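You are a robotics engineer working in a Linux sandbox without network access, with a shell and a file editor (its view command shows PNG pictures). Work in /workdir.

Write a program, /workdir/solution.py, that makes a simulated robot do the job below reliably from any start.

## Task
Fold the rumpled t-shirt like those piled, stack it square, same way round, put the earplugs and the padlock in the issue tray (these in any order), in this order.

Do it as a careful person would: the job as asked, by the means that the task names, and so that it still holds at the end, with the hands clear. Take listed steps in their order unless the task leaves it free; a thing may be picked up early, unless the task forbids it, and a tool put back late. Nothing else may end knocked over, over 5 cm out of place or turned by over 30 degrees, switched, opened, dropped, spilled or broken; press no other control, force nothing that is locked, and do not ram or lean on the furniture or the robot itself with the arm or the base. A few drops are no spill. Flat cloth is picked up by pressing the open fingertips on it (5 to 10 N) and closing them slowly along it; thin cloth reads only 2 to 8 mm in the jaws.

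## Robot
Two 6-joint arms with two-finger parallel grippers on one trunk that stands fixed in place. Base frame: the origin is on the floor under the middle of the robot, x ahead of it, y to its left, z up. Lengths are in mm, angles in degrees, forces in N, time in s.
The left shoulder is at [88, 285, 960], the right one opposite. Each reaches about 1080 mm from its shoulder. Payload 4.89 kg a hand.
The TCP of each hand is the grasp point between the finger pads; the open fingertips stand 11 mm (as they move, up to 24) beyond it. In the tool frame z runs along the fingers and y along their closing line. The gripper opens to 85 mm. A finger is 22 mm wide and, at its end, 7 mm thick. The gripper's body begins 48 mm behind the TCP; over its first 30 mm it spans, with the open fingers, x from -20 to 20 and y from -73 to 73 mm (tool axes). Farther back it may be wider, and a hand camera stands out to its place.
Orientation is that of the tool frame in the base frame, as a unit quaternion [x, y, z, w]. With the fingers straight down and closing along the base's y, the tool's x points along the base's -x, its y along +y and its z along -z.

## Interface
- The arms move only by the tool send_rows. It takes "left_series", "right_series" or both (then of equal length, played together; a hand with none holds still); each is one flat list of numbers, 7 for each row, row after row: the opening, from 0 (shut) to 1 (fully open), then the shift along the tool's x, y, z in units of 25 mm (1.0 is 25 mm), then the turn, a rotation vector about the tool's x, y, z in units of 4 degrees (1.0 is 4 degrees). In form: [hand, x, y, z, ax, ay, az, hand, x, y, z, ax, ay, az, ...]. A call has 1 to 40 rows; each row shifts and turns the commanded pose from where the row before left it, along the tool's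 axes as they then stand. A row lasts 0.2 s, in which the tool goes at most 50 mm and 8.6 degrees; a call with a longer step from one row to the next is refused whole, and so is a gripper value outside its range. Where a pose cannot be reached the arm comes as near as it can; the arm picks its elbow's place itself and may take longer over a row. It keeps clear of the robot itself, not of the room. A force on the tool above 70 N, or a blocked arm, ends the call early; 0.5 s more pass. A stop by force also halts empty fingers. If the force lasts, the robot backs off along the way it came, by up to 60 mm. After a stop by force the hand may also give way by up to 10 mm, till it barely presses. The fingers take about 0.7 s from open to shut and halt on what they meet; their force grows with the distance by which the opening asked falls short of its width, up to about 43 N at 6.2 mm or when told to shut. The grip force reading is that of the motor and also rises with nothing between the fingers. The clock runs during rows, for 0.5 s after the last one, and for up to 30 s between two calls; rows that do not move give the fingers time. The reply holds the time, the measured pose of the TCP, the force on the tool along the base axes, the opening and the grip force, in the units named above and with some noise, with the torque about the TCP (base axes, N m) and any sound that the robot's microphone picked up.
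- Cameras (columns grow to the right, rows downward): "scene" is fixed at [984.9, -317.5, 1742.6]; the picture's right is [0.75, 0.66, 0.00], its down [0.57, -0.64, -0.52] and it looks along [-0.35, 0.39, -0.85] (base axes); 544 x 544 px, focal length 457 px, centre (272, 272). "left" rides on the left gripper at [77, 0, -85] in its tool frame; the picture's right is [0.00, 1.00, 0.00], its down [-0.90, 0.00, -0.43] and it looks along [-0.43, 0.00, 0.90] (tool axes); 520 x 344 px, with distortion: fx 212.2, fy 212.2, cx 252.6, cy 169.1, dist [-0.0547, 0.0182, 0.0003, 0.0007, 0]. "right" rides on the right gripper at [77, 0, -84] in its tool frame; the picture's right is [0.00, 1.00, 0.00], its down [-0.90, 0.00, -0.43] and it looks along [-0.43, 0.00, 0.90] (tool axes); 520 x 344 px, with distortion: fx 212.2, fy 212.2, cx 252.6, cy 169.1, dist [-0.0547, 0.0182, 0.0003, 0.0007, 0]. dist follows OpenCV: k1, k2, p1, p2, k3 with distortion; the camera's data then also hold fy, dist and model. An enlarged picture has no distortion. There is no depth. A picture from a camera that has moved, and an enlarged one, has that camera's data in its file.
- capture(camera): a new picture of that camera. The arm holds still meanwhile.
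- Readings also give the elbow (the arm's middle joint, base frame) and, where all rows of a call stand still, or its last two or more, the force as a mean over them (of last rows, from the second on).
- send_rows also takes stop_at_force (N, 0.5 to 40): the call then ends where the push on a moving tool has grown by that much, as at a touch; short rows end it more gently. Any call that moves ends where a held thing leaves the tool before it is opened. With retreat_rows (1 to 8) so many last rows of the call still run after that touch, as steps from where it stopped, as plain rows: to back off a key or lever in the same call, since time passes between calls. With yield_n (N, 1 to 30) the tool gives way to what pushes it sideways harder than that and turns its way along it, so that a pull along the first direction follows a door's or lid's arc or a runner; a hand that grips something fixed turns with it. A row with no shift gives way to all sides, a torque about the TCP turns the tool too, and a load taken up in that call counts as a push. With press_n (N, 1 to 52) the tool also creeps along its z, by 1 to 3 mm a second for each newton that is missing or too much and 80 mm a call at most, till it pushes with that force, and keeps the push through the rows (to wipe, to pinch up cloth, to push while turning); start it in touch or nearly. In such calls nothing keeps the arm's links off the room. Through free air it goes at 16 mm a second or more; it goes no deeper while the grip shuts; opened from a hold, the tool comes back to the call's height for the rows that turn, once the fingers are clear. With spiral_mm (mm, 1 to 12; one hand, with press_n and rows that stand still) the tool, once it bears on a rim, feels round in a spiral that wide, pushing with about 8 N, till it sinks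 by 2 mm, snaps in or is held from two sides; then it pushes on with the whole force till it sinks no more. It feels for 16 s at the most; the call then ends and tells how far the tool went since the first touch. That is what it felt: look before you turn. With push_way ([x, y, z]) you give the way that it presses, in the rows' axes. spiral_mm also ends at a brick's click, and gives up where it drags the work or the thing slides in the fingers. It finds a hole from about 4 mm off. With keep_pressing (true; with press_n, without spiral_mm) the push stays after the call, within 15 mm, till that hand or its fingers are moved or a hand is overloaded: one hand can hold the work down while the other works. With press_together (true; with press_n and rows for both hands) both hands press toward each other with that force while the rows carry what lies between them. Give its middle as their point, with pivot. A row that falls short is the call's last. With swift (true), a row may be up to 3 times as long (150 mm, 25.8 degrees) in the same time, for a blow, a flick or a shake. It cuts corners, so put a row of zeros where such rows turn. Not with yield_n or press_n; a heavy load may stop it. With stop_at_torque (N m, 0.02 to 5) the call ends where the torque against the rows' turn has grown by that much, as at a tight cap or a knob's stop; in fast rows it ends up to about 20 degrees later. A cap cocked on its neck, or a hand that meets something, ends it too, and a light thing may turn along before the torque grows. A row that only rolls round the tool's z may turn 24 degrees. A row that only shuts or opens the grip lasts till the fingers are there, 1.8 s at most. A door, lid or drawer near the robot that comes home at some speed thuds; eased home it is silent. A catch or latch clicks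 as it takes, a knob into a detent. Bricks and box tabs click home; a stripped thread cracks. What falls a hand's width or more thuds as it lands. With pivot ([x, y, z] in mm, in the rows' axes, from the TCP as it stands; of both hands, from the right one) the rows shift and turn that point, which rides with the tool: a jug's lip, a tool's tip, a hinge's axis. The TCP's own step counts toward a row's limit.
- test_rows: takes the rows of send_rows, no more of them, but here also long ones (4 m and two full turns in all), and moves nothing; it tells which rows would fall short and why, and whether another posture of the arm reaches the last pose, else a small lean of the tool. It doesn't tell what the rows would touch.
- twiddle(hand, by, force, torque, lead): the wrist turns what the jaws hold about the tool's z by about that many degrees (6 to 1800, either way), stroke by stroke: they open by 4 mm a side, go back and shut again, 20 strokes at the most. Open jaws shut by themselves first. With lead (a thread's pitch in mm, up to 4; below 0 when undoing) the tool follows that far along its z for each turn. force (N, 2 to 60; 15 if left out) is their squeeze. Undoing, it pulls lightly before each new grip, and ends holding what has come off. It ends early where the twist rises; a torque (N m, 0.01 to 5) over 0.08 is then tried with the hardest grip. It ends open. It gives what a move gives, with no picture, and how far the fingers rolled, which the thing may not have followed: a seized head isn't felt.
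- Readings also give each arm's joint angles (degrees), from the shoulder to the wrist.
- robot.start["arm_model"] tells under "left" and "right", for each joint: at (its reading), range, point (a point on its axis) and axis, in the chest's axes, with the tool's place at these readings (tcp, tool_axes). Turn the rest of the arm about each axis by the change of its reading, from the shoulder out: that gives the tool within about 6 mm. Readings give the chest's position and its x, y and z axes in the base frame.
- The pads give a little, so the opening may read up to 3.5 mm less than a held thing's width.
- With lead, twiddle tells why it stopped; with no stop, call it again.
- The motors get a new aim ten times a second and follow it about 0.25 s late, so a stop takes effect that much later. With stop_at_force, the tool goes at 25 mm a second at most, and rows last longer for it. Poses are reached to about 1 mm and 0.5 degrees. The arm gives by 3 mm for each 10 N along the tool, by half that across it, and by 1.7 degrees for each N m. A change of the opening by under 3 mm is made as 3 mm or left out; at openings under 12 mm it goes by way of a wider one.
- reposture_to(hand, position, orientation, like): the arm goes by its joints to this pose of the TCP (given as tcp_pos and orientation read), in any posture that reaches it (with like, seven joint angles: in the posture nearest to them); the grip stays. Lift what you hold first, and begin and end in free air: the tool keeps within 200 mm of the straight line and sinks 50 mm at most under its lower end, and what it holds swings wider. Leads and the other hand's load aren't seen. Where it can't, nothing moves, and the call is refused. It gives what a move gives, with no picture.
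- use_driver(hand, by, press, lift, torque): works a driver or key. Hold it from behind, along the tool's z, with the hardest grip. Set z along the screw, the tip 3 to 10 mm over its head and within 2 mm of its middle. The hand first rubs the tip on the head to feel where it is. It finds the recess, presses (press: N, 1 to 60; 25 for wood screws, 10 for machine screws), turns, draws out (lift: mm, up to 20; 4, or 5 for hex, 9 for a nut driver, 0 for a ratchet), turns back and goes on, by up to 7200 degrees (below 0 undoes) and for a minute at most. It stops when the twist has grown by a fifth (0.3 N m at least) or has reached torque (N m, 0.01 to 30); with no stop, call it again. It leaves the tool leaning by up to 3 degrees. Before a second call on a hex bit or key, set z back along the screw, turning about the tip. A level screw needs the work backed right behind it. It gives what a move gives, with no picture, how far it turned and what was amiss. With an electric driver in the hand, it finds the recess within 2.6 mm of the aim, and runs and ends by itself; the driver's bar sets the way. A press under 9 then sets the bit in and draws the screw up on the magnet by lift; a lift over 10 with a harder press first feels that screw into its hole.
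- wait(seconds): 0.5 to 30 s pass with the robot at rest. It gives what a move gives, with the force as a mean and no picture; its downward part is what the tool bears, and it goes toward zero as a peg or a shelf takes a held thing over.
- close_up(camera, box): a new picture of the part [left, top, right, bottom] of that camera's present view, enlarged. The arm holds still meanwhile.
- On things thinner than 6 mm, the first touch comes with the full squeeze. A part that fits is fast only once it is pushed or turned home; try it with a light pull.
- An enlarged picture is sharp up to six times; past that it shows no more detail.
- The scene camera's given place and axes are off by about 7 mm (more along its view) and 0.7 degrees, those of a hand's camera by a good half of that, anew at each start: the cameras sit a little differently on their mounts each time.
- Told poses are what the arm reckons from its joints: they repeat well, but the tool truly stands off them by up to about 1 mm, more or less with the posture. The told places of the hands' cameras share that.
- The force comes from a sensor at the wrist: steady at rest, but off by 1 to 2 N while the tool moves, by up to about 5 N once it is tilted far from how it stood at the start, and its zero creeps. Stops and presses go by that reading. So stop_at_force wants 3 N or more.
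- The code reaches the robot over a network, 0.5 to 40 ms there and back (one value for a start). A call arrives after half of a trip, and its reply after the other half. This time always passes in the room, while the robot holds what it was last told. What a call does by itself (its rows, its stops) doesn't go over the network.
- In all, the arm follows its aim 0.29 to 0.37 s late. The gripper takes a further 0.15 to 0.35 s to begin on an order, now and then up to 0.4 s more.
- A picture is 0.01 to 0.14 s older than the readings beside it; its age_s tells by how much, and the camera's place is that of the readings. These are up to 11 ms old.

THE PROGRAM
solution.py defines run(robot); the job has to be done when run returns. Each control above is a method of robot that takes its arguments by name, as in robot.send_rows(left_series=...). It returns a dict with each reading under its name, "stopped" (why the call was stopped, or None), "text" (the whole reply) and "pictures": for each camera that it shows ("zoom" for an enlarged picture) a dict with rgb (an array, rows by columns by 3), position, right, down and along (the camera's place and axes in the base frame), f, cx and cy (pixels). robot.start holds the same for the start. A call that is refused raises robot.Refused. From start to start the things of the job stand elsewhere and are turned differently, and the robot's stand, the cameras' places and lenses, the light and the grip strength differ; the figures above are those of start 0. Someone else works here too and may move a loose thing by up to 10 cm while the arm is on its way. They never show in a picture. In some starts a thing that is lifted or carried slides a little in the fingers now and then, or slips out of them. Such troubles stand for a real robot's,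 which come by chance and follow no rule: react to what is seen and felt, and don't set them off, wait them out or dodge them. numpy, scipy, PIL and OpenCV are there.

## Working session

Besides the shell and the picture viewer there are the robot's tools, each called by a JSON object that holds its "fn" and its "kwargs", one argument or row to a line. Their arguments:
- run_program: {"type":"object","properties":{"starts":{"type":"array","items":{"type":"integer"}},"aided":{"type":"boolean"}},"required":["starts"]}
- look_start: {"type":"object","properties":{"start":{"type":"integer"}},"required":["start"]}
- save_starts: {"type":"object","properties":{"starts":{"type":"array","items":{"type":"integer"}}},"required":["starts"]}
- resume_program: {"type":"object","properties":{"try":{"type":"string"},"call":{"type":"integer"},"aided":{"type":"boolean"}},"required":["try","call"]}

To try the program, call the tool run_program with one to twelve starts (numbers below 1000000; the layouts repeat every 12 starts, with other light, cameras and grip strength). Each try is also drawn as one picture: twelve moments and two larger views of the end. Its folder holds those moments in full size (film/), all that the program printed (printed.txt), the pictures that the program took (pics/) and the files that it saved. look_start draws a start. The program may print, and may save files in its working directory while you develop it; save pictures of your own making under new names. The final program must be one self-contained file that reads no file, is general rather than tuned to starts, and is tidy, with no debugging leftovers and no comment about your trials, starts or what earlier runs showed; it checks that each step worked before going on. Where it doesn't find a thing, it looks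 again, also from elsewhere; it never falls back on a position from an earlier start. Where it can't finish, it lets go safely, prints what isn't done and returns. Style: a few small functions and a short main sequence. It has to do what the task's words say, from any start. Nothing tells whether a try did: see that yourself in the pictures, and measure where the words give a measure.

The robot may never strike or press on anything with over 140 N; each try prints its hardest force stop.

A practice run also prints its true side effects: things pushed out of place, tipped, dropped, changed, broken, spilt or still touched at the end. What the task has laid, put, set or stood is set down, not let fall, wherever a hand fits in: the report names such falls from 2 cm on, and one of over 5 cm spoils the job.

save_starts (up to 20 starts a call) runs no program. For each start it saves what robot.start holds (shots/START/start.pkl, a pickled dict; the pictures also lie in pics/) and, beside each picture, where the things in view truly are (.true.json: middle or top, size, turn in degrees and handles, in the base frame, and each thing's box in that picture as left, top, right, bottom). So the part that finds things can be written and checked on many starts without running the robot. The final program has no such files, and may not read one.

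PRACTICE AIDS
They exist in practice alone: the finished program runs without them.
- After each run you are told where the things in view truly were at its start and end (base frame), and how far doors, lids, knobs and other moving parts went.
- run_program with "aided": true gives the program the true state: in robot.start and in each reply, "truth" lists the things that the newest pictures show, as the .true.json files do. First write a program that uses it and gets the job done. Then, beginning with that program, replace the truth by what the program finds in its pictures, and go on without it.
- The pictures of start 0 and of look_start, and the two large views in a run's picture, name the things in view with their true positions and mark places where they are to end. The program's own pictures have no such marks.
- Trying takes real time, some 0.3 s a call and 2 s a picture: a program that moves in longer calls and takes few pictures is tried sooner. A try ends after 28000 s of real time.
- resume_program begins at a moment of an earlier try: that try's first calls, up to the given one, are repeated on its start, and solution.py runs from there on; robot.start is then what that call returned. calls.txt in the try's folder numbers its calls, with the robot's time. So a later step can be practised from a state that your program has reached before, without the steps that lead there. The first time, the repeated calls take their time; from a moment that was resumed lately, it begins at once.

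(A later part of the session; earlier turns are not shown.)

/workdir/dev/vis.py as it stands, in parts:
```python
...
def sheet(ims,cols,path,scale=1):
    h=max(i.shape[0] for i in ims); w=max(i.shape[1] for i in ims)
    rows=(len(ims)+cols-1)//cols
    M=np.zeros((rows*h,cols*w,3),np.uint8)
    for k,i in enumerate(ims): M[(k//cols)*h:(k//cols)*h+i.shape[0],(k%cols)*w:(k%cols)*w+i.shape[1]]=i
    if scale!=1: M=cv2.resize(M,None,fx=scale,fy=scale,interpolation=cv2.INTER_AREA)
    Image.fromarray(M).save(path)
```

View /workdir/pics/t.png

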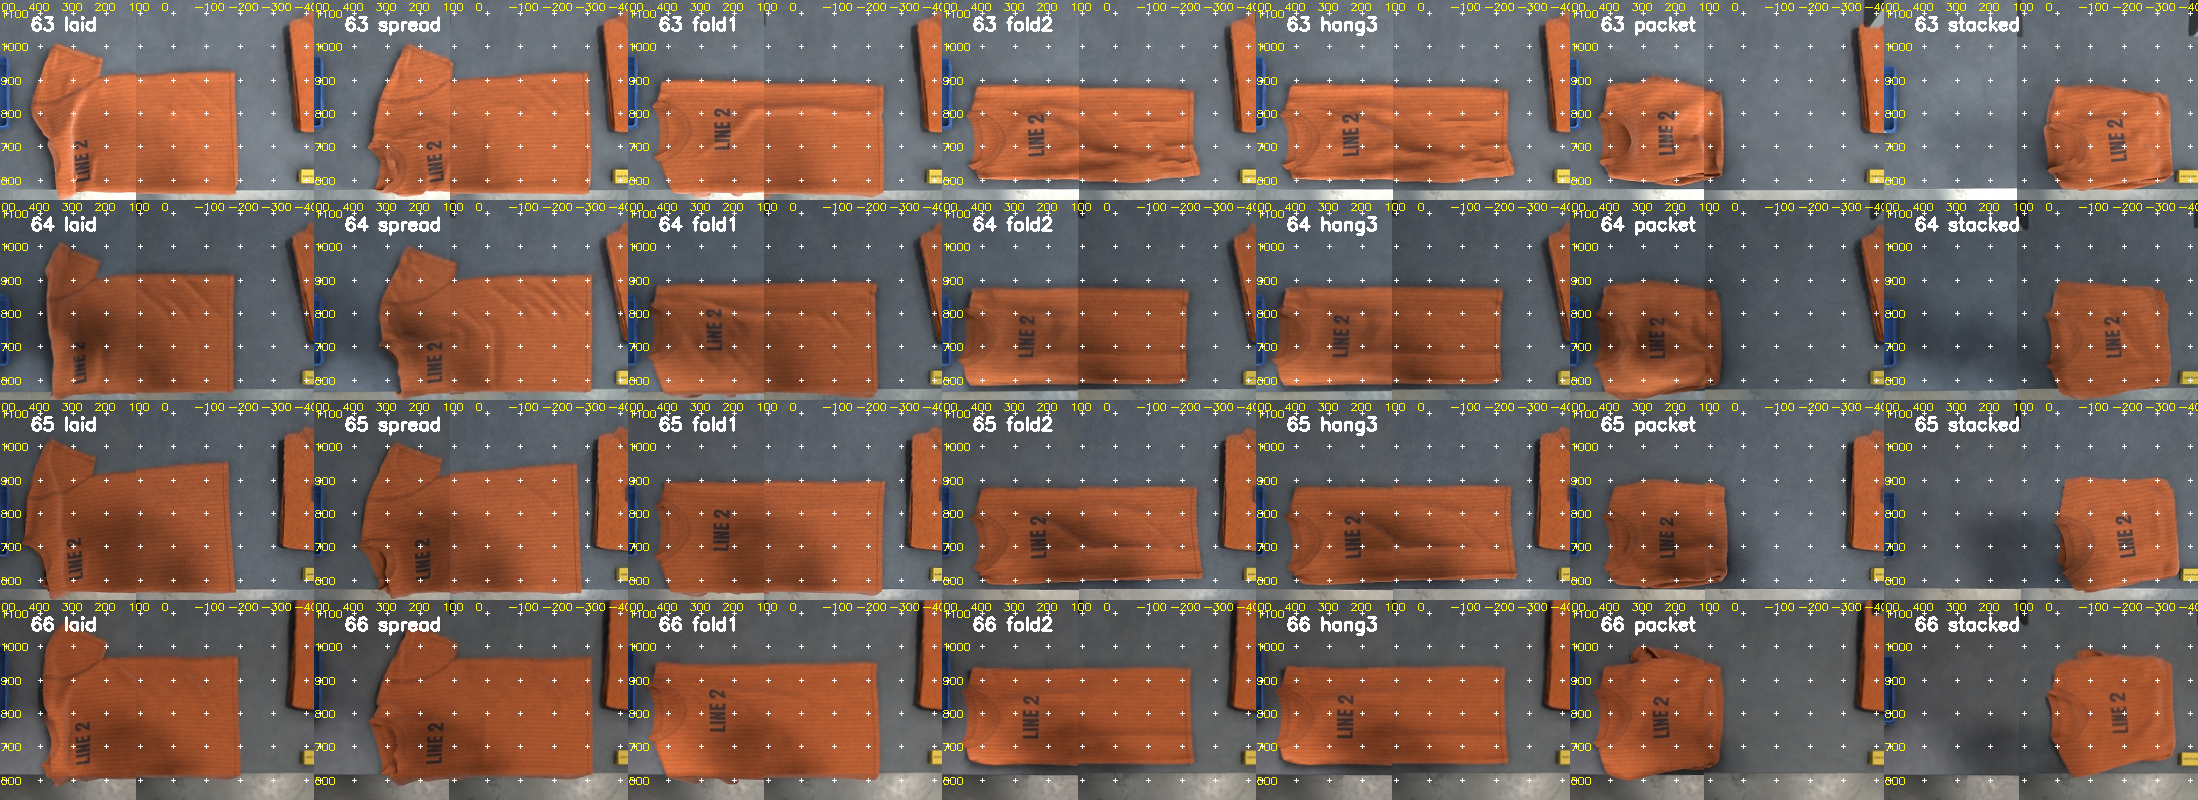

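```bash
cd /workdir; cat dev/st.py; python3 dev/st.py 020 fold2,packet,stacked 6 1.8 63,64,65,66,67,68,70,71 540,1060,-420,480; cat runs/020_start63/log.txt | cut -c1-260
```

```text
import sys,glob,os,re; sys.path.insert(0,'/workdir/dev')
from vis import *
# usage: st.py run stages cols scale [starts] [x0,x1,y0,y1] : top view at the look that precedes the k-th scene picture; stage = name in the log
run=sys.argv[1]; stages=sys.argv[2].split(','); cols=int(sys.argv[3]); s=float(sys.argv[4])
only=[int(i) for i in sys.argv[5].split(',')] if len(sys.argv)>5 and sys.argv[5]!='-' else None
a=(*([int(v) for v in sys.argv[6].split(',')] if len(sys.argv)>6 else (540,1140,-420,520)),s)
Z={'stacked':790,'home':790,'packet':755,'fold2':750}
ims=[]
for d in sorted(glob.glob(f'/workdir/runs/{run}_*'),key=lambda p:int(re.findall(r'\d+',p)[-1])):
    if only and int(re.findall(r'\d+',d)[-1]) not in only: continue
    fs=sorted(glob.glob(d+'/pics/*.png'),key=lambda f:int(os.path.basename(f).split('_')[0]))
    prs=[(f,g) for f,g in zip(fs,fs[1:]) if f.endswith('left.png') and g.endswith('right.png') and not os.path.basename(f).startswith('000')]
    L=open(d+'/log.txt').read().split('\n'); row=[]
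    for st in stages:
        name,_,nth=st.partition(':')
        hits=[i for i,l in enumerate(L) if l.strip().startswith(name+' own')]
        if len(hits)<=int(nth or 0): row.append(np.zeros((10,10,3),np.uint8)); continue
        n=next((int(l[1:].split()[0]) for l in L[hits[int(nth or 0)]:] if l.startswith('#')),9999)
        k=sum(1 for l in open(d+'/calls.txt') if l.split()[0].isdigit() and int(l.split()[0])<n and ('capture' in l or 'close_up' in l))
        taken=[f for f in fs if not os.path.basename(f).startswith('000')][:k]
        f,g=[p for p in prs if p[1] in taken][-1]
        P,Q=load(f),load(g); z=Z.get(name,744)
        A,B=ortho(P,z,*a),ortho(Q,z,*a)
        c=max(0,int((a[3]-(P['position'][1]+Q['position'][1])/2)/s)); A[:,c:]=B[:,c:]
        im=grid(A,*a); cv2.putText(im,os.path.basename(d)[9:]+' '+name,(30,30),0,.6,(255,255,255),2); row.append(im)
    if any(len(r)>10 for r in row): ims+=row
sheet(ims,cols,'/workdir/pics/t.png',1)
layout 3
#10 t=5.7 w=11 bench (572.0 -648.0 415.0) (centre=([ 918., -394.]), yaw=4.7, length=355.9, width=288.8)
#10 t=5.7 w=11 == (clear_table)
#24 t=15.3 w=28 padlock (centre=([ 635., -374.]), yaw=-90.0, length=46.0, width=44.0) seen (centre=([ 636., -383.]), yaw=-90.0, length=44.0, width=42.0)
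#26 t=16.7 w=30 padlock (centre=([ 636., -383.]), yaw=-90.0, length=44.0, width=42.0) seen (centre=([ 636., -384.]), yaw=-90.0, length=46.0, width=42.0)
#29 t=21.7 w=36 gripped | l [690, 330, 1255] F[0, 0, 0] w85.3 g0.1 | r [636, -384, 767] F[0, 0, 0] w40.0 g28.0
#31 t=27.1 w=42 set down | l [690, 330, 1255] F[-1, 0, 0] w85.3 g0.1 | r [612, -510, 766] F[0, -1, 0] w40.0 g28.4
#41 t=38.1 w=61 earplugs (centre=([ 629., -183.]), yaw=-75.9, length=65.5, width=44.6) seen (centre=([ 630., -187.]), yaw=-77.0, length=64.6, width=43.5)
#43 t=39.4 w=63 earplugs (centre=([ 630., -187.]), yaw=-77.0, length=64.6, width=43.5) seen (centre=([ 631., -188.]), yaw=-75.9, length=66.0, width=43.2)
#46 t=44.8 w=69 gripped | l [690, 330, 1255] F[0, 0, 0] w85.3 g0.0 | r [632, -189, 767] F[0, 0, 1] w39.3 g28.1
#48 t=50.6 w=77 set down | l [690, 330, 1255] F[0, -1, 0] w85.3 g0.1 | r [612, -416, 767] F[0, 0, 1] w39.3 g27.5
#53 t=56.7 w=84 tray (centre=([853., 444.]), yaw=-16.7, length=211.4, width=163.1) goal (centre=([854., 565.]), yaw=0, length=211.7, width=163.5)
#56 t=63.8 w=92 tray gripped | l [872, 518, 777] F[0, 0, 0] w2.9 g23.9 | r [690, -329, 1254] F[1, 0, 0] w85.3 g0.2
#62 t=71.8 w=101 tray (centre=([852., 566.]), yaw=0.0, length=214.0, width=166.0) goal (centre=([854., 565.]), yaw=0, length=211.7, width=163.5)
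#65 t=73.6 w=105 pile (centre=([ 918., -395.]), yaw=4.7, length=356.1, width=290.3)
#68 t=81.6 w=116 dragged | l [690, 380, 1255] F[0, 0, 0] w85.3 g0.1 | r [890, -503, 786] F[-1, 7, 12] w86.1 g1.2
#71 t=84.7 w=122 pile (centre=([ 919., -493.]), yaw=5.7, length=356.4, width=289.7)
#71 t=84.7 w=122 == (spread)
#74 t=87.6 w=126 heap (centre=([773., 118.]), yaw=79.2, length=0, width=0)
#76 t=93.6 w=157 touch | l [877, 294, 765] F[0, 0, 2] w47.3 g0.5 | r [690, -200, 1256] F[0, 0, 0] w85.3 g0.1
#77 t=96.1 w=206 shut | l [877, 293, 767] F[-2, 0, 8] w4.7 g28.0 | r [690, -200, 1256] F[0, 0, 0] w85.3 g0.0
#80 t=101.7 w=317 corner ([666. 252.] local [112. 130.])
    lifted own [[667, 258, 742], [790, 86, 757], [741, 195, 741], [952, 377, 884]] neck [872, 321, 799] open 0.26 top 1003.0
#82 t=105.8 w=369 touch | l [935, 340, 997] F[-1, 0, 0] w4.4 g27.9 | r [684, 237, 765] F[0, -1, 2] w38.7 g0.1
#83 t=111.6 w=463 shut | l [935, 340, 997] F[-1, 0, 0] w4.4 g27.7 | r [684, 237, 767] F[2, -1, 7] w3.1 g8.0
#84 t=118.8 w=588 again | l [936, 340, 997] F[-1, 0, 0] w4.4 g27.3 | r [684, 237, 768] F[1, -1, 0] w2.3 g12.4
#85 t=125.1 w=679 again | l [936, 340, 997] F[-1, 0, 0] w4.4 g27.9 | r [684, 237, 768] F[1, -1, 0] w2.3 g5.5
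#86 t=131.4 w=768 again | l [936, 340, 997] F[-1, 0, 0] w4.4 g27.9 | r [684, 237, 767] F[1, 0, 2] w2.9 g4.6
#89 t=139.9 w=891 taut | l [782, 289, 1337] F[-1, -4, 0] w4.4 g28.1 | r [781, -257, 1336] F[2, 9, 0] w3.6 g6.6
    hang own [[799, -244, 1320], [776, -244, 858], [852, 266, 803], [809, 296, 1238]] neck [766, 257, 1138] open 0.09 top 1350.0
#92 t=149.8 w=1044 laid | l [506, 349, 726] F[0, -1, 2] w4.4 g27.9 | r [504, -176, 727] F[1, 4, 1] w2.3 g4.0
#94 t=153.3 w=1087 == (unroll_shoulders)
    laid own [[568, -178, 623], [929, -183, 748], [985, 372, 747], [530, 315, 487]] neck [664, 316, 743] open 0.65 top 790.0
#98 t=156.1 w=1102 length (563 [ 741. -188.] [713. 374.])
#102 t=166.7 w=1154 dragged | l [724, 59, 753] F[-1, 2, 4] w85.5 g0.9 | r [796, -238, 753] F[1, 2, 3] w86.1 g1.0
#102 t=166.7 w=1154 == (tuck_far_side)
    spread own [[573, -293, 621], [927, -300, 747], [985, 257, 747], [553, 188, 478]] neck [647, 322, 742] open 0.7 top 757.0
#106 t=170.3 w=1174 seam ([915. -92.] 94.0) tip 1006.0 armpit 906.0 corner 924.0
#106 t=170.3 w=1174 line ([773. 341.] [ 811. -305.] 647)
#109 t=178.1 w=1209 touch | l [776, 318, 765] F[0, 0, 1] w42.9 g0.2 | r [810, -281, 765] F[-1, 0, 2] w42.4 g0.1
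#110 t=183.8 w=1263 shut | l [777, 318, 766] F[-1, -1, 6] w4.4 g7.6 | r [810, -281, 766] F[-1, -1, 8] w4.7 g6.5
#111 t=191.0 w=1327 again | l [776, 318, 767] F[0, 0, 1] w3.9 g9.6 | r [810, -281, 767] F[0, 0, 2] w4.4 g7.7
#112 t=193.3 w=1353 again | l [776, 318, 767] F[0, -1, 2] w3.6 g28.1 | r [810, -281, 767] F[0, -1, 2] w3.6 g28.0
#114 t=201.0 w=1423 taut | l [501, 444, 1196] F[-1, -4, -1] w3.6 g27.6 | r [501, -195, 1196] F[1, 2, -1] w3.6 g28.2
    hang2 own [[494, -202, 819], [514, -196, 1078], [523, 352, 993], [484, 312, 688]] neck [503, 458, 1037] open 0.09 top 1186.0
#116 t=207.0 w=1483 laid2 | l [875, 418, 778] F[-1, -4, 0] w3.6 g27.7 | r [872, -227, 776] F[0, 3, 0] w3.6 g27.8
#118 t=210.2 w=1505 == (tuck_near_side)
    fold1 own [[555, -238, 704], [790, -222, 741], [704, 319, 741], [533, 273, 576]] neck [744, 427, 742] open 0.65 top 770.0
#122 t=213.5 w=1513 far fold ([896.  95.] 88.4)
#122 t=213.5 w=1513 line ([621. 413.] [ 603. -244.] 657)
#125 t=221.0 w=1537 touch | l [621, 389, 765] F[-1, -1, 1] w42.4 g0.3 | r [602, -218, 765] F[-1, 0, 3] w42.4 g0.4
#126 t=228.0 w=1624 shut | l [640, 389, 766] F[-1, 0, 9] w3.6 g27.6 | r [620, -219, 766] F[1, -1, 7] w4.4 g5.8
#127 t=234.8 w=1708 again | l [640, 389, 766] F[-1, 0, 9] w3.6 g27.8 | r [620, -219, 767] F[0, 0, 2] w3.9 g9.7
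#128 t=241.1 w=1786 again | l [640, 389, 766] F[-1, 0, 9] w3.6 g28.2 | r [620, -219, 767] F[0, 1, 2] w3.9 g9.6
#129 t=243.6 w=1815 again | l [640, 389, 766] F[-1, 1, 9] w3.6 g27.7 | r [621, -219, 767] F[0, 0, 1] w3.6 g27.5
#130 t=247.2 w=1851 carried | l [823, 383, 956] F[-1, -1, 0] w3.6 g27.7 | r [806, -226, 957] F[0, 0, -1] w3.6 g27.4
#131 t=249.2 w=1866 taut | l [824, 403, 957] F[-1, -4, -1] w3.6 g28.3 | r [806, -246, 957] F[1, 3, 0] w3.6 g27.8
#132 t=253.0 w=1895 carried | l [627, 409, 776] F[0, -4, 0] w3.6 g27.9 | r [608, -240, 776] F[0, 2, 2] w3.6 g28.1
#134 t=255.9 w=1916 == (tuck_lower_half)
    fold2 own [[635, -253, 746], [791, -218, 741], [704, 319, 741], [768, 272, 745]] neck [719, 426, 742] open 0.55 top 772.0
#138 t=259.0 w=1931 strip (centre=([742.,  96.]), yaw=89.2, length=(674.4), width=(282.0))
#138 t=259.0 w=1931 across ([600. 105.] [879. 101.] 279)
#141 t=267.6 w=1967 touch | l [840, 63, 768] F[0, 0, 1] w42.9 g0.0 | r [638, 64, 770] F[1, 1, 3] w42.4 g0.5
#142 t=273.9 w=2017 shut | l [841, 80, 768] F[0, -2, 7] w6.0 g2.9 | r [640, 84, 771] F[1, 4, 8] w4.4 g4.1
#143 t=281.1 w=2086 again | l [841, 80, 769] F[-1, 0, 1] w2.3 g6.8 | r [640, 84, 772] F[2, 2, 1] w2.9 g9.5
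#144 t=285.9 w=2137 carried | l [843, 337, 1061] F[0, 0, 0] w2.3 g6.2 | r [642, 340, 1058] F[1, 2, -2] w2.3 g8.8
    hang3 own [[619, 219, 746], [843, 283, 742], [729, 293, 747], [777, 309, 803]] neck [720, 427, 742] open 0.17 top 1048.0
#146 t=291.3 w=2197 carried | l [841, 62, 775] F[1, 0, 0] w2.3 g6.9 | r [638, 64, 775] F[2, 3, 0] w2.3 g9.2
#148 t=294.2 w=2221 == (park_items)
#162 t=305.2 w=2238 padlock (centre=([ 611., -497.]), yaw=-90.0, length=48.0, width=44.0) seen (centre=([ 611., -509.]), yaw=-90.0, length=44.0, width=44.0)
#164 t=306.7 w=2241 padlock (centre=([ 611., -509.]), yaw=-90.0, length=44.0, width=44.0) seen (centre=([ 612., -510.]), yaw=-90.0, length=46.0, width=42.0)
#167 t=312.2 w=2246 gripped | l [690, 330, 1255] F[-1, 0, 1] w84.8 g0.0 | r [616, -510, 767] F[0, 0, 1] w40.0 g27.3
#169 t=316.7 w=2252 set down | l [690, 330, 1255] F[-1, 0, 0] w84.8 g0.1 | r [616, -511, 768] F[1, 0, 1] w40.0 g27.2
#174 t=322.8 w=2259 == (stack)
    packet own [[618, 219, 742], [843, 283, 741], [731, 289, 741], [781, 297, 767]] neck [721, 425, 742] open 0.31 top 799.0 corners [[889, 403, 750], [607, 402, 751], [619, 65, 756], [866, 70, 761]]
#179 t=325.2 w=2264 packet (centre=([746., 245.]), yaw=87.5, length=(367.7), width=(304.0))
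#182 t=328.2 w=2268 pile (centre=([ 919., -493.]), yaw=5.7, length=356.2, width=289.1)
#185 t=338.8 w=2287 dragged | l [690, 380, 1255] F[-1, -1, 1] w84.8 g0.1 | r [832, -190, 786] F[0, -6, 10] w86.3 g1.6
#188 t=341.9 w=2293 pile (centre=([ 861., -190.]), yaw=5.6, length=356.3, width=290.7)
    staged pile [868, -187, 768] -85.0
    staged pile0 [884, -189, 749] -88.0
#192 t=352.3 w=2305 squeezed | l [819, -40, 774] F[-2, 6, 1] w25.2 g0.2 | r [849, -344, 772] F[1, -6, 0] w26.0 g0.0
#193 t=359.9 w=2321 turned | l [576, -174, 772] F[-6, 1, -1] w25.2 g0.2 | r [880, -180, 774] F[5, -1, -1] w26.0 g0.1
#197 t=365.2 w=2329 pile (centre=([ 730., -147.]), yaw=89.5, length=360.9, width=284.2)
    turned pile [728, -146, 769] 0.0
    turned pile0 [733, -129, 749] -3.0
#197 t=365.2 w=2329 across ([604. 123.] [872. 111.] 269)
#200 t=373.7 w=2372 touch | l [637, 83, 768] F[-1, 0, 2] w42.4 g0.7 | r [836, 72, 766] F[1, 0, 2] w42.4 g0.2
#201 t=375.9 w=2398 shut | l [637, 82, 768] F[-2, 1, 7] w2.9 g28.0 | r [836, 73, 767] F[-2, 1, 7] w2.9 g27.5
#202 t=382.6 w=2479 slid | l [627, -321, 817] F[-2, 1, 1] w2.3 g28.1 | r [831, -323, 819] F[1, 0, 0] w2.9 g28.0
#207 t=389.9 w=2509 pile (centre=([ 734., -151.]), yaw=90.9, length=403.9, width=331.2)
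    stacked own [[591, -27, 780], [873, -25, 785], [711, -54, 785], [770, -102, 799]] neck [693, 34, 787] open 0.33 top 818.0 corners [[880, 4, 803], [577, -15, 788], [614, -341, 791], [858, -326, 796]]
    stacked pile [728, -148, 769] -1.0
    stacked pile0 [733, -130, 749] -3.0
#208 t=389.9 w=2509 == (return_pile)
#212 t=400.9 w=2541 squeezed | l [575, -171, 770] F[-4, 0, 0] w25.5 g0.3 | r [885, -176, 773] F[2, 0, 0] w25.5 g0.1
#213 t=408.4 w=2626 turned | l [823, -88, 773] F[-2, 2, 1] w25.5 g0.0 | r [844, -416, 773] F[0, -1, 0] w25.5 g0.1
#217 t=414.5 w=2640 pile (centre=([ 869., -241.]), yaw=10.7, length=412.1, width=327.1)
#221 t=425.7 w=2676 pushed | l [692, 381, 1253] F[-1, 0, 0] w84.8 g0.0 | r [868, -226, 763] F[0, 2, 2] w72.3 g0.5
#225 t=431.1 w=2693 pile (centre=([ 892., -383.]), yaw=8.3, length=412.2, width=327.0)
#229 t=440.6 w=2712 pushed | l [690, 380, 1255] F[-1, 0, 0] w84.8 g0.0 | r [702, -411, 763] F[-2, 1, 1] w72.0 g0.1
#233 t=444.5 w=2725 pile (centre=([ 904., -379.]), yaw=8.8, length=413.5, width=326.8)
#237 t=454.2 w=2737 pushed | l [690, 379, 1254] F[-1, 0, 0] w84.8 g0.0 | r [881, -226, 763] F[0, 2, 1] w72.3 g0.1
#241 t=458.7 w=2752 pile (centre=([ 904., -384.]), yaw=8.2, length=412.7, width=326.6)
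    home own [[995, -229, 780], [1035, -510, 784], [986, -353, 785], [945, -417, 799]] neck [1070, -323, 785] open 0.32 top 819.0 corners [[1006, -214, 788], [690, -292, 789], [736, -534, 795], [1065, -513, 802]]
    home pile [895, -381, 769] -83.0
    home pile0 [907, -374, 749] -80.0
#242 t=458.7 w=2753 == (fill_tray)
#245 t=460.3 w=2755 tray (centre=([853., 565.]), yaw=0.0, length=212.0, width=164.0) goal (centre=([692.,  10.]), yaw=0, length=211.7, width=163.5)
#248 t=467.6 w=2769 tray gripped | l [855, 640, 777] F[-1, 0, 0] w2.9 g23.3 | r [690, -330, 1255] F[0, 0, 0] w84.5 g0.1
#254 t=478.7 w=2789 tray (centre=([692.,  11.]), yaw=0.0, length=209.9, width=175.9) goal (centre=([692.,  10.]), yaw=0, length=211.7, width=163.5)
#265 t=486.8 w=2804 earplugs (centre=([ 613., -405.]), yaw=-90.0, length=64.0, width=40.0) seen (centre=([ 612., -414.]), yaw=-90.0, length=62.0, width=42.0)
#267 t=488.0 w=2805 earplugs (centre=([ 612., -414.]), yaw=-90.0, length=62.0, width=42.0) seen (centre=([ 612., -415.]), yaw=-90.0, length=64.0, width=42.0)
#270 t=493.5 w=2809 gripped | l [690, 329, 1256] F[-1, 0, 0] w85.3 g0.1 | r [612, -413, 768] F[0, 0, 0] w39.3 g27.4
#272 t=500.0 w=2816 set down | l [690, 329, 1256] F[-1, 0, 0] w85.3 g0.1 | r [738, 13, 772] F[0, 0, 0] w39.3 g27.6
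#291 t=516.0 w=2836 padlock (centre=([ 615., -497.]), yaw=-90.0, length=48.0, width=44.0) seen (centre=([ 615., -509.]), yaw=-90.0, length=44.0, width=44.0)
#293 t=517.4 w=2838 padlock (centre=([ 615., -509.]), yaw=-90.0, length=44.0, width=44.0) seen (centre=([ 616., -510.]), yaw=-90.0, length=46.0, width=42.0)
#296 t=523.0 w=2842 gripped | l [690, 330, 1255] F[-1, 0, 0] w85.3 g0.0 | r [617, -510, 768] F[0, -1, 1] w40.0 g27.5
  stopped: stopped in row 16 (right hand): the held thing left the tool; the commanded pose is now the measured one
#297 t=526.9 w=2845 FAILED move_item: stopped in row 16 (right hand): the held thing left the tool; the commanded pose is now the measured one
#304 t=536.2 w=2854 padlock (centre=([ 638., -145.]), yaw=-90.0, length=48.0, width=46.0) seen (centre=([ 639., -149.]), yaw=-90.0, length=44.0, width=44.0)
#306 t=537.6 w=2856 padlock (centre=([ 639., -149.]), yaw=-90.0, length=44.0, width=44.0) seen (centre=([ 638., -150.]), yaw=-90.0, length=46.0, width=42.0)
#309 t=543.0 w=2860 gripped | l [690, 330, 1255] F[-1, 0, 0] w85.3 g0.0 | r [638, -151, 766] F[0, 0, 0] w40.0 g27.5
#311 t=548.0 w=2864 set down | l [690, 330, 1255] F[-1, 0, 0] w85.3 g0.1 | r [647, 10, 770] F[0, -1, 1] w40.0 g27.5
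#322 t=557.0 w=2874 tray (centre=([692.,  11.]), yaw=0.0, length=209.9, width=175.9) goal (centre=([854., 444.]), yaw=-16.5, length=211.7, width=163.5)
#325 t=564.1 w=2880 tray gripped | l [691, 93, 777] F[0, 0, 1] w2.9 g23.5 | r [690, -330, 1255] F[0, 0, 0] w85.3 g0.1
#331 t=574.2 w=2890 tray (centre=([856., 451.]), yaw=-16.1, length=210.8, width=163.3) goal (centre=([854., 444.]), yaw=-16.5, length=211.7, width=163.5)
    end own [[995, -229, 780], [1035, -510, 784], [986, -353, 785], [945, -417, 799]] neck [1070, -323, 785] open 0.32 top 819.0 corners [[1006, -214, 788], [690, -292, 789], [736, -534, 795], [1065, -513, 802]]
    end earplugs [902, 445, 755] -107.0
    end padlock [809, 455, 754] 163.0
    end tray [855, 452, 757] -106.0
    end pile [895, -381, 769] -83.0
    end pile0 [907, -374, 749] -80.0
```

View /workdir/pics/t.png

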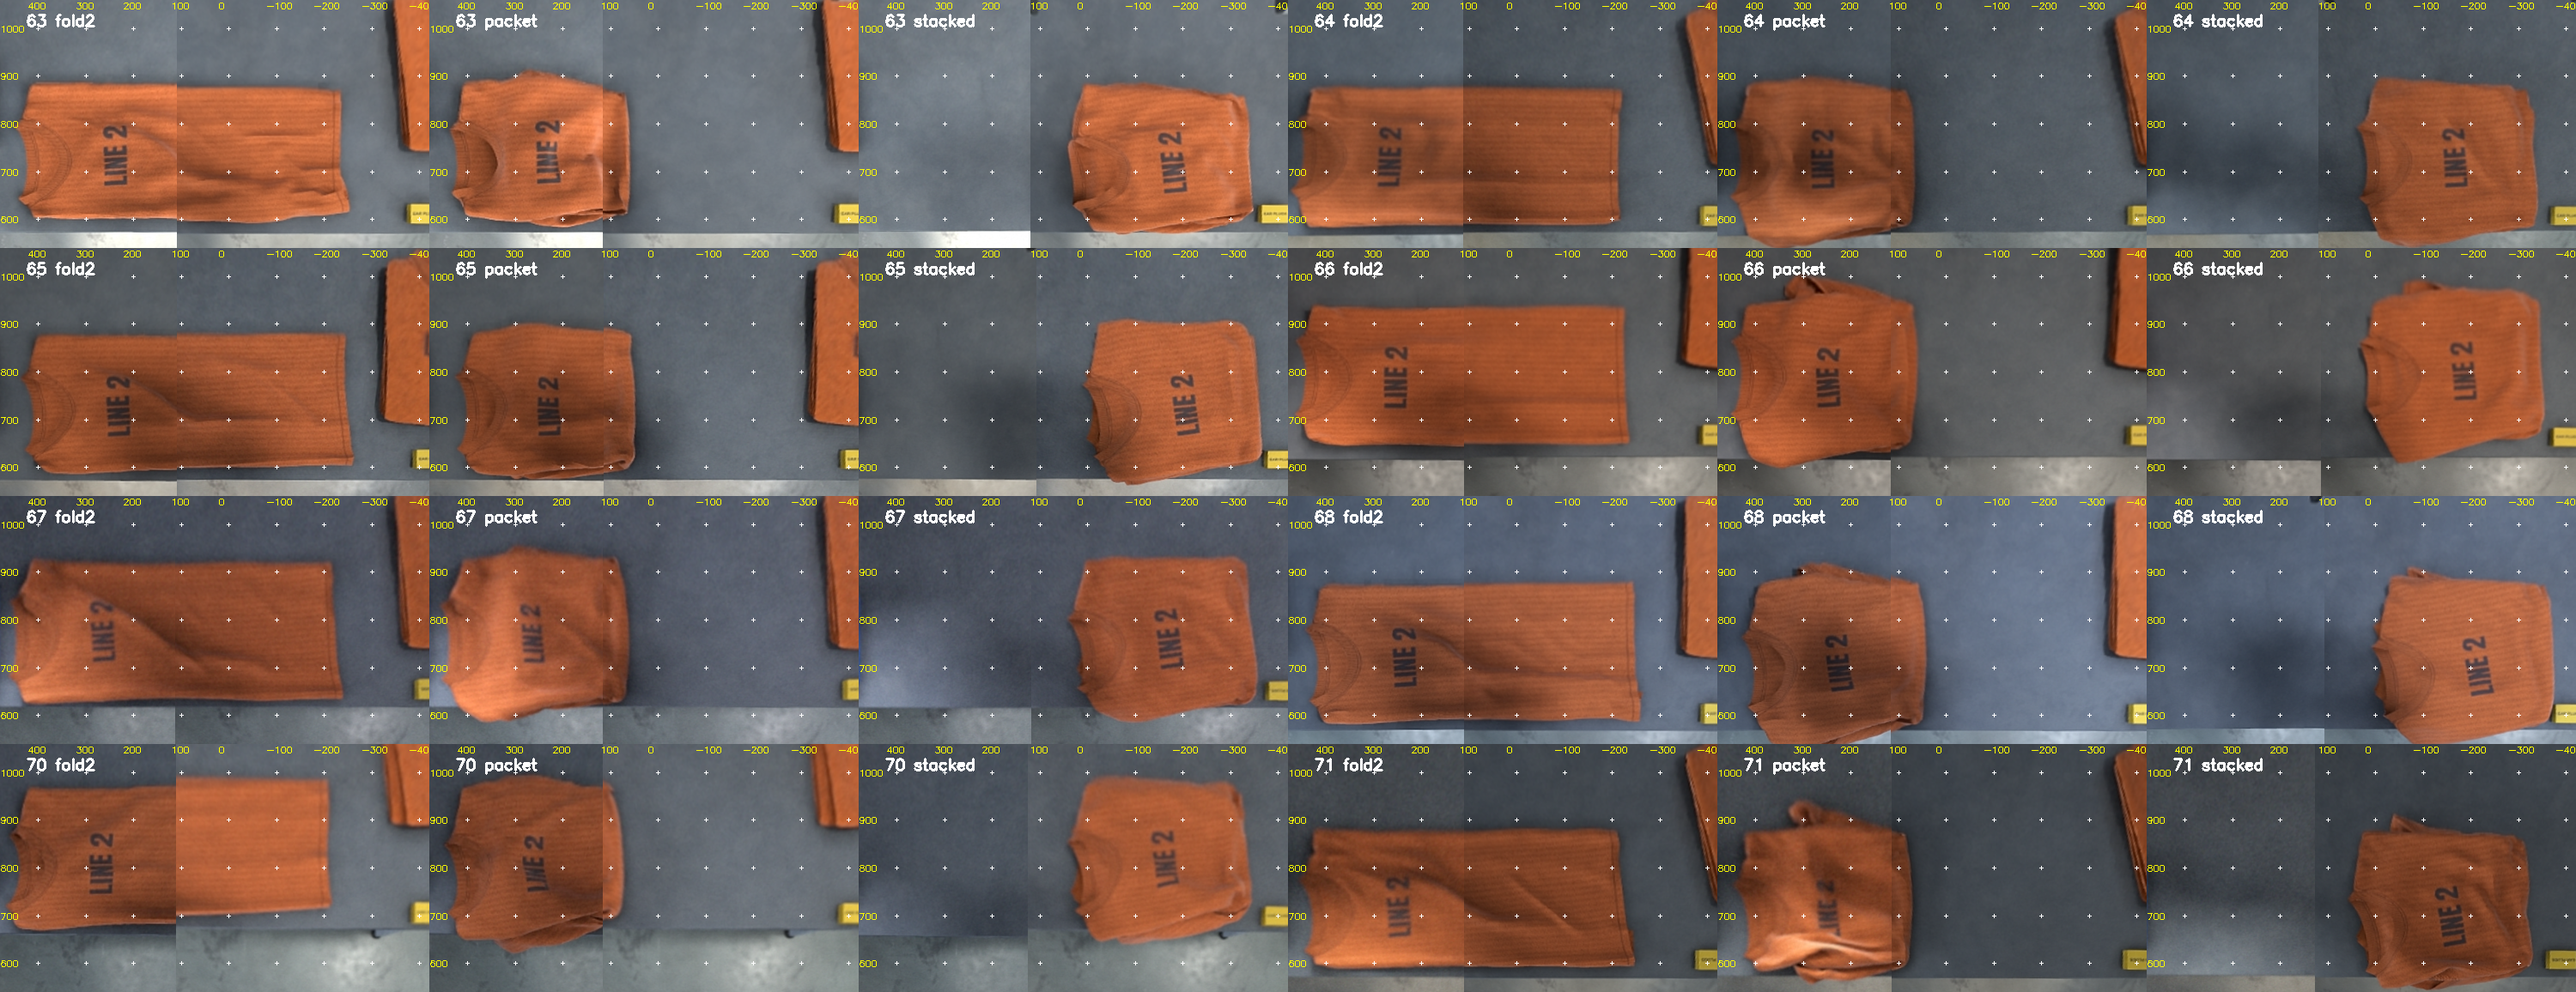

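```bash
cd /workdir; cat dev/vis.py | head -60; ls dev; ls runs/020_start66/pics | tr '\n' ' '; for s in 64 66 68 70; do grep -A7 "strip (" runs/020_start$s/log.txt | cut -c1-200; done
```

```text
import numpy as np, cv2, json, pickle
from PIL import Image
def load(path):
    p=json.load(open(path.replace('.png','.json')))
    p['rgb']=np.array(Image.open(path).convert('RGB'))
    return p
def project(p,P):
    P=np.asarray(P,float)-np.asarray(p['position'])
    z=P@np.asarray(p['along']); z=np.where(z>1,z,np.nan)
    x=P@np.asarray(p['right'])/z; y=P@np.asarray(p['down'])/z
    if p.get('dist') is not None:
        k1,k2,p1,p2,k3=p['dist']; r2=x*x+y*y
        r2=np.where(r2<3.5,r2,np.nan)
        k=1+k1*r2+k2*r2*r2+k3*r2**3
        x,y=x*k+2*p1*x*y+p2*(r2+2*x*x), y*k+p1*(r2+2*y*y)+2*p2*x*y
    return np.stack([p['cx']+p['f']*x,p['cy']+p.get('fy',p['f'])*y],-1)
def ortho(p,z=740,x0=300,x1=1600,y0=-1000,y1=1000,s=2.0):
    # picture: up = +x, left = +y
    xs=np.arange(x1,x0,-s); ys=np.arange(y1,y0,-s)
    X,Y=np.meshgrid(xs,ys,indexing='ij')
    uv=np.nan_to_num(project(p,np.stack([X,Y,np.full_like(X,z)],-1)),nan=-9).astype(np.float32)
    return cv2.remap(p['rgb'],uv[...,0]-.5,uv[...,1]-.5,cv2.INTER_CUBIC)
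def grid(im,x0=300,x1=1600,y0=-1000,y1=1000,s=2.0,step=100):
    im=np.ascontiguousarray(im)
    for x in range(int(np.ceil(x0/step))*step,int(x1),step):
        r=int((x1-x)/s); 
        cv2.putText(im,str(x),(0,r+4),0,.35,(255,255,0),1)
        for y in range(int(np.ceil(y0/step))*step,int(y1),step):
            cv2.drawMarker(im,(int((y1-y)/s),r),(255,255,255),cv2.MARKER_CROSS,5,1)
    for y in range(int(np.ceil(y0/step))*step,int(y1),step):
        cv2.putText(im,str(y),(int((y1-y)/s)-12,10),0,.35,(255,255,0),1)
    return im
def sheet(ims,cols,path,scale=1):
    h=max(i.shape[0] for i in ims); w=max(i.shape[1] for i in ims)
    rows=(len(ims)+cols-1)//cols
    M=np.zeros((rows*h,cols*w,3),np.uint8)
    for k,i in enumerate(ims): M[(k//cols)*h:(k//cols)*h+i.shape[0],(k%cols)*w:(k%cols)*w+i.shape[1]]=i
    if scale!=1: M=cv2.resize(M,None,fx=scale,fy=scale,interpolation=cv2.INTER_AREA)
    Image.fromarray(M).save(path)
col.py
dry.py
e1.py
e2.py
e3.py
e4.py
e5.py
fake.py
heap.py
lib0.py
lib1.py
lib2.py
mos.py
nums.py
p1.py
show.py
st.py
stage.py
tab.py
vis.py
000_left.json 000_left.png 000_right.json 000_right.png 000_scene.json 000_scene.png 002_left.json 002_left.png 003_right.json 003_right.png 005_left.json 005_left.png 006_right.json 006_right.png 009_left.json 009_left.png 010_right.json 010_right.png 012_left.json 012_left.png 013_right.json 013_right.png 015_left.json 015_left.png 016_right.json 016_right.png 018_left.json 018_left.png 019_right.json 019_right.png 022_left.json 022_left.png 023_right.json 023_right.png 025_right.json 025_right.png 027_right.json 027_right.png 039_left.json 039_left.png 040_right.json 040_right.png 042_left.json 042_left.png 043_right.json 043_right.png 046_right.json 046_right.png 048_right.json 048_right.png 059_left.json 059_left.png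 060_right.json 060_right.png 071_left.json 071_left.png 072_right.json 072_right.png 074_left.json 074_left.png 075_right.json 075_right.png 082_left.json 082_left.png 083_right.json 083_right.png 085_left.json 085_left.png 086_right.json 086_right.png 094_right.json 094_right.png 107_scene.json 107_scene.png 113_left.json 113_left.png 114_right.json 114_right.png 115_scene.json 115_scene.png 122_left.json 122_left.png 123_right.json 123_right.png 124_scene.json 124_scene.png 137_scene.json 137_scene.png 143_left.json 143_left.png 144_right.json 144_right.png 145_scene.json 145_scene.png 162_left.json 162_left.png 163_right.json 163_right.png 164_scene.json 164_scene.png 172_scene.json 172_scene.png 177_left.json 177_left.png 178_right.json 178_right.png 180_left.json 180_left.png 181_right.json 181_right.png 183_left.json 183_left.png 184_right.json 184_right.png 187_left.json 187_left.png 188_right.json 188_right.png 190_left.json 190_left.png 191_right.json 191_right.png 192_zoom.json 192_zoom.png 193_scene.json 193_scene.png 195_left.json 195_left.png 196_right.json 196_right.png 202_left.json 202_left.png 203_right.json 203_right.png 212_left.json 212_left.png 213_right.json 213_right.png 223_left.json 223_left.png 224_right.json 224_right.png 225_zoom.json 225_zoom.png 234_left.json 234_left.png 235_right.json 235_right.png 243_left.json 243_left.png 244_right.json 244_right.png 252_left.json 252_left.png 253_right.json 253_right.png 261_left.json 261_left.png 262_right.json 262_right.png 269_left.json 269_left.png 270_right.json 270_right.png 278_left.json 278_left.png 279_right.json 279_right.png #126 t=221.9 w=1632 strip (centre=([733., 122.]), yaw=90.1, length=(668.3), width=(288.0))
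#126 t=221.9 w=1632 across ([589. 126.] [878. 126.] 289)
#129 t=230.4 w=1671 touch | l [839, 84, 767] F[1, 0, 1] w42.8 g0.4 | r [626, 86, 769] F[0, 0, 2] w43.2 g0.7
#130 t=236.7 w=1731 shut | l [840, 101, 768] F[0, -2, 7] w2.8 g5.8 | r [628, 105, 770] F[0, -1, 8] w3.6 g26.7
#131 t=243.9 w=1794 again | l [840, 101, 769] F[-1, 1, 1] w2.4 g10.3 | r [628, 105, 770] F[-1, -1, 8] w3.6 g26.5
#132 t=248.5 w=1833 carried | l [841, 362, 1062] F[-1, 0, 0] w2.4 g11.0 | r [627, 361, 1062] F[1, -1, -1] w3.6 g27.3
    hang3 own [[614, 356, 757], [842, 312, 742], [749, 350, 741], [680, 347, 747]] neck [739, 448, 742] open 0.14 top 1060.0
#134 t=253.4 w=1874 carried | l [839, 88, 776] F[0, 1, 0] w2.4 g10.3 | r [627, 86, 777] F[2, 0, 1] w3.6 g26.7
#137 t=253.0 w=1745 strip (centre=([793., 112.]), yaw=90.3, length=(676.3), width=(288.0))
#137 t=253.0 w=1745 across ([646. 120.] [937. 121.] 291)
#140 t=261.7 w=1795 touch | l [911, 80, 768] F[0, 0, 1] w42.5 g0.1 | r [669, 80, 769] F[-1, 0, 2] w42.9 g0.7
#141 t=267.9 w=1857 shut | l [912, 98, 768] F[-2, -1, 7] w6.2 g3.9 | r [670, 99, 770] F[-2, 0, 8] w2.7 g30.0
#142 t=270.6 w=1882 again | l [911, 98, 770] F[-1, 0, 1] w2.3 g29.9 | r [670, 99, 770] F[-2, 0, 8] w2.7 g30.0
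#143 t=275.1 w=1920 carried | l [910, 356, 1061] F[-1, 0, -1] w2.3 g29.9 | r [671, 354, 1063] F[-1, 0, -2] w2.7 g30.1
    hang3 own [[660, 342, 745], [952, 335, 742], [843, 353, 744], [758, 365, 761]] neck [790, 443, 742] open 0.14 top 1058.0
#145 t=280.0 w=1971 carried | l [913, 81, 776] F[-1, 1, 0] w2.3 g29.6 | r [670, 80, 777] F[-1, 2, 1] w2.7 g30.2
#135 t=234.2 w=1523 strip (centre=([733.,  88.]), yaw=90.8, length=(677.5), width=(284.0))
#135 t=234.2 w=1523 across ([593.  95.] [877.  99.] 284)
#138 t=242.9 w=1561 touch | l [854, 59, 767] F[0, 0, 1] w42.9 g0.1 | r [616, 57, 768] F[-1, -1, 2] w43.2 g0.1
#139 t=249.2 w=1632 shut | l [854, 76, 769] F[0, -1, 7] w7.3 g3.5 | r [617, 76, 770] F[-1, -1, 8] w3.6 g31.0
#140 t=256.2 w=1695 again | l [853, 76, 769] F[0, 0, 2] w2.3 g4.4 | r [617, 76, 770] F[-1, -1, 8] w3.6 g30.2
#141 t=260.7 w=1737 carried | l [850, 333, 1062] F[0, 0, -1] w2.3 g4.3 | r [614, 330, 1063] F[1, -1, -2] w3.6 g30.8
    hang3 own [[600, 302, 742], [883, 288, 742], [759, 315, 748], [685, 347, 763]] neck [704, 422, 742] open 0.14 top 1062.0
#143 t=265.7 w=1781 carried | l [854, 59, 776] F[0, 0, 0] w2.3 g4.9 | r [618, 55, 778] F[0, 0, 0] w3.6 g30.6
#128 t=232.2 w=1572 strip (centre=([836., 123.]), yaw=93.9, length=(667.9), width=(286.0))
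#128 t=232.2 w=1572 across ([686. 117.] [973. 137.] 288)
#131 t=240.8 w=1611 touch | l [938, 94, 768] F[0, 1, 1] w42.5 g0.0 | r [725, 81, 770] F[-1, 0, 1] w43.3 g0.5
#132 t=247.1 w=1680 shut | l [938, 112, 769] F[-1, 1, 8] w1.9 g26.8 | r [726, 100, 771] F[0, 1, 7] w5.9 g7.8
#133 t=249.5 w=1704 again | l [938, 112, 769] F[-1, 1, 8] w1.9 g26.9 | r [725, 100, 773] F[1, 0, 0] w3.7 g26.7
#134 t=254.0 w=1745 carried | l [919, 367, 1062] F[0, 0, -1] w1.9 g27.0 | r [708, 354, 1061] F[0, -1, -3] w3.7 g27.3
    hang3 own [[676, 351, 742], [941, 294, 742], [867, 347, 741], [793, 366, 741]] neck [792, 450, 742] open 0.14 top 1059.0
#136 t=258.9 w=1788 carried | l [938, 94, 775] F[-1, 2, 0] w1.9 g27.0 | r [726, 80, 776] F[0, 0, 0] w3.7 g26.7
```

```bash
cd /workdir; cat > dev/sc.py <<'E'
import sys,glob,os,re; sys.path.insert(0,'/workdir/dev')
from vis import *
# usage: sc.py run idxs(comma; index into scene/zoom pictures w/o 000) cols starts crop
run=sys.argv[1]; idx=[int(i) for i in sys.argv[2].split(',')]; cols=int(sys.argv[3]); only=[int(i) for i in sys.argv[4].split(',')]
crop=[int(v) for v in sys.argv[5].split(',')] if len(sys.argv)>5 else (120,120,420,420)
ims=[]
for s in only:
    fs=sorted([f for f in glob.glob(f'/workdir/runs/{run}_start{s}/pics/*.png') if ('scene' in f or 'zoom' in f) and '/000' not in f],key=lambda f:int(os.path.basename(f).split('_')[0]))
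    for i in idx:
        if i>=len(fs): ims.append(np.zeros((9,9,3),np.uint8)); continue
        im=np.array(Image.open(fs[i]).convert('RGB'))
        if 'scene' in fs[i]: im=im[crop[1]:crop[3],crop[0]:crop[2]]
        k=540/max(im.shape); im=np.ascontiguousarray(cv2.resize(im,None,fx=k,fy=k,interpolation=cv2.INTER_CUBIC))
        cv2.putText(im,f'{s} {os.path.basename(fs[i])[:-4]}',(10,25),0,.6,(255,255,255),2); ims.append(im)
sheet(ims,cols,'/workdir/pics/t.png',1)
E
python3 dev/sc.py 020 6,7,8,9 4 64,66,68 130,100,400,370
```

```text
(no output)
```

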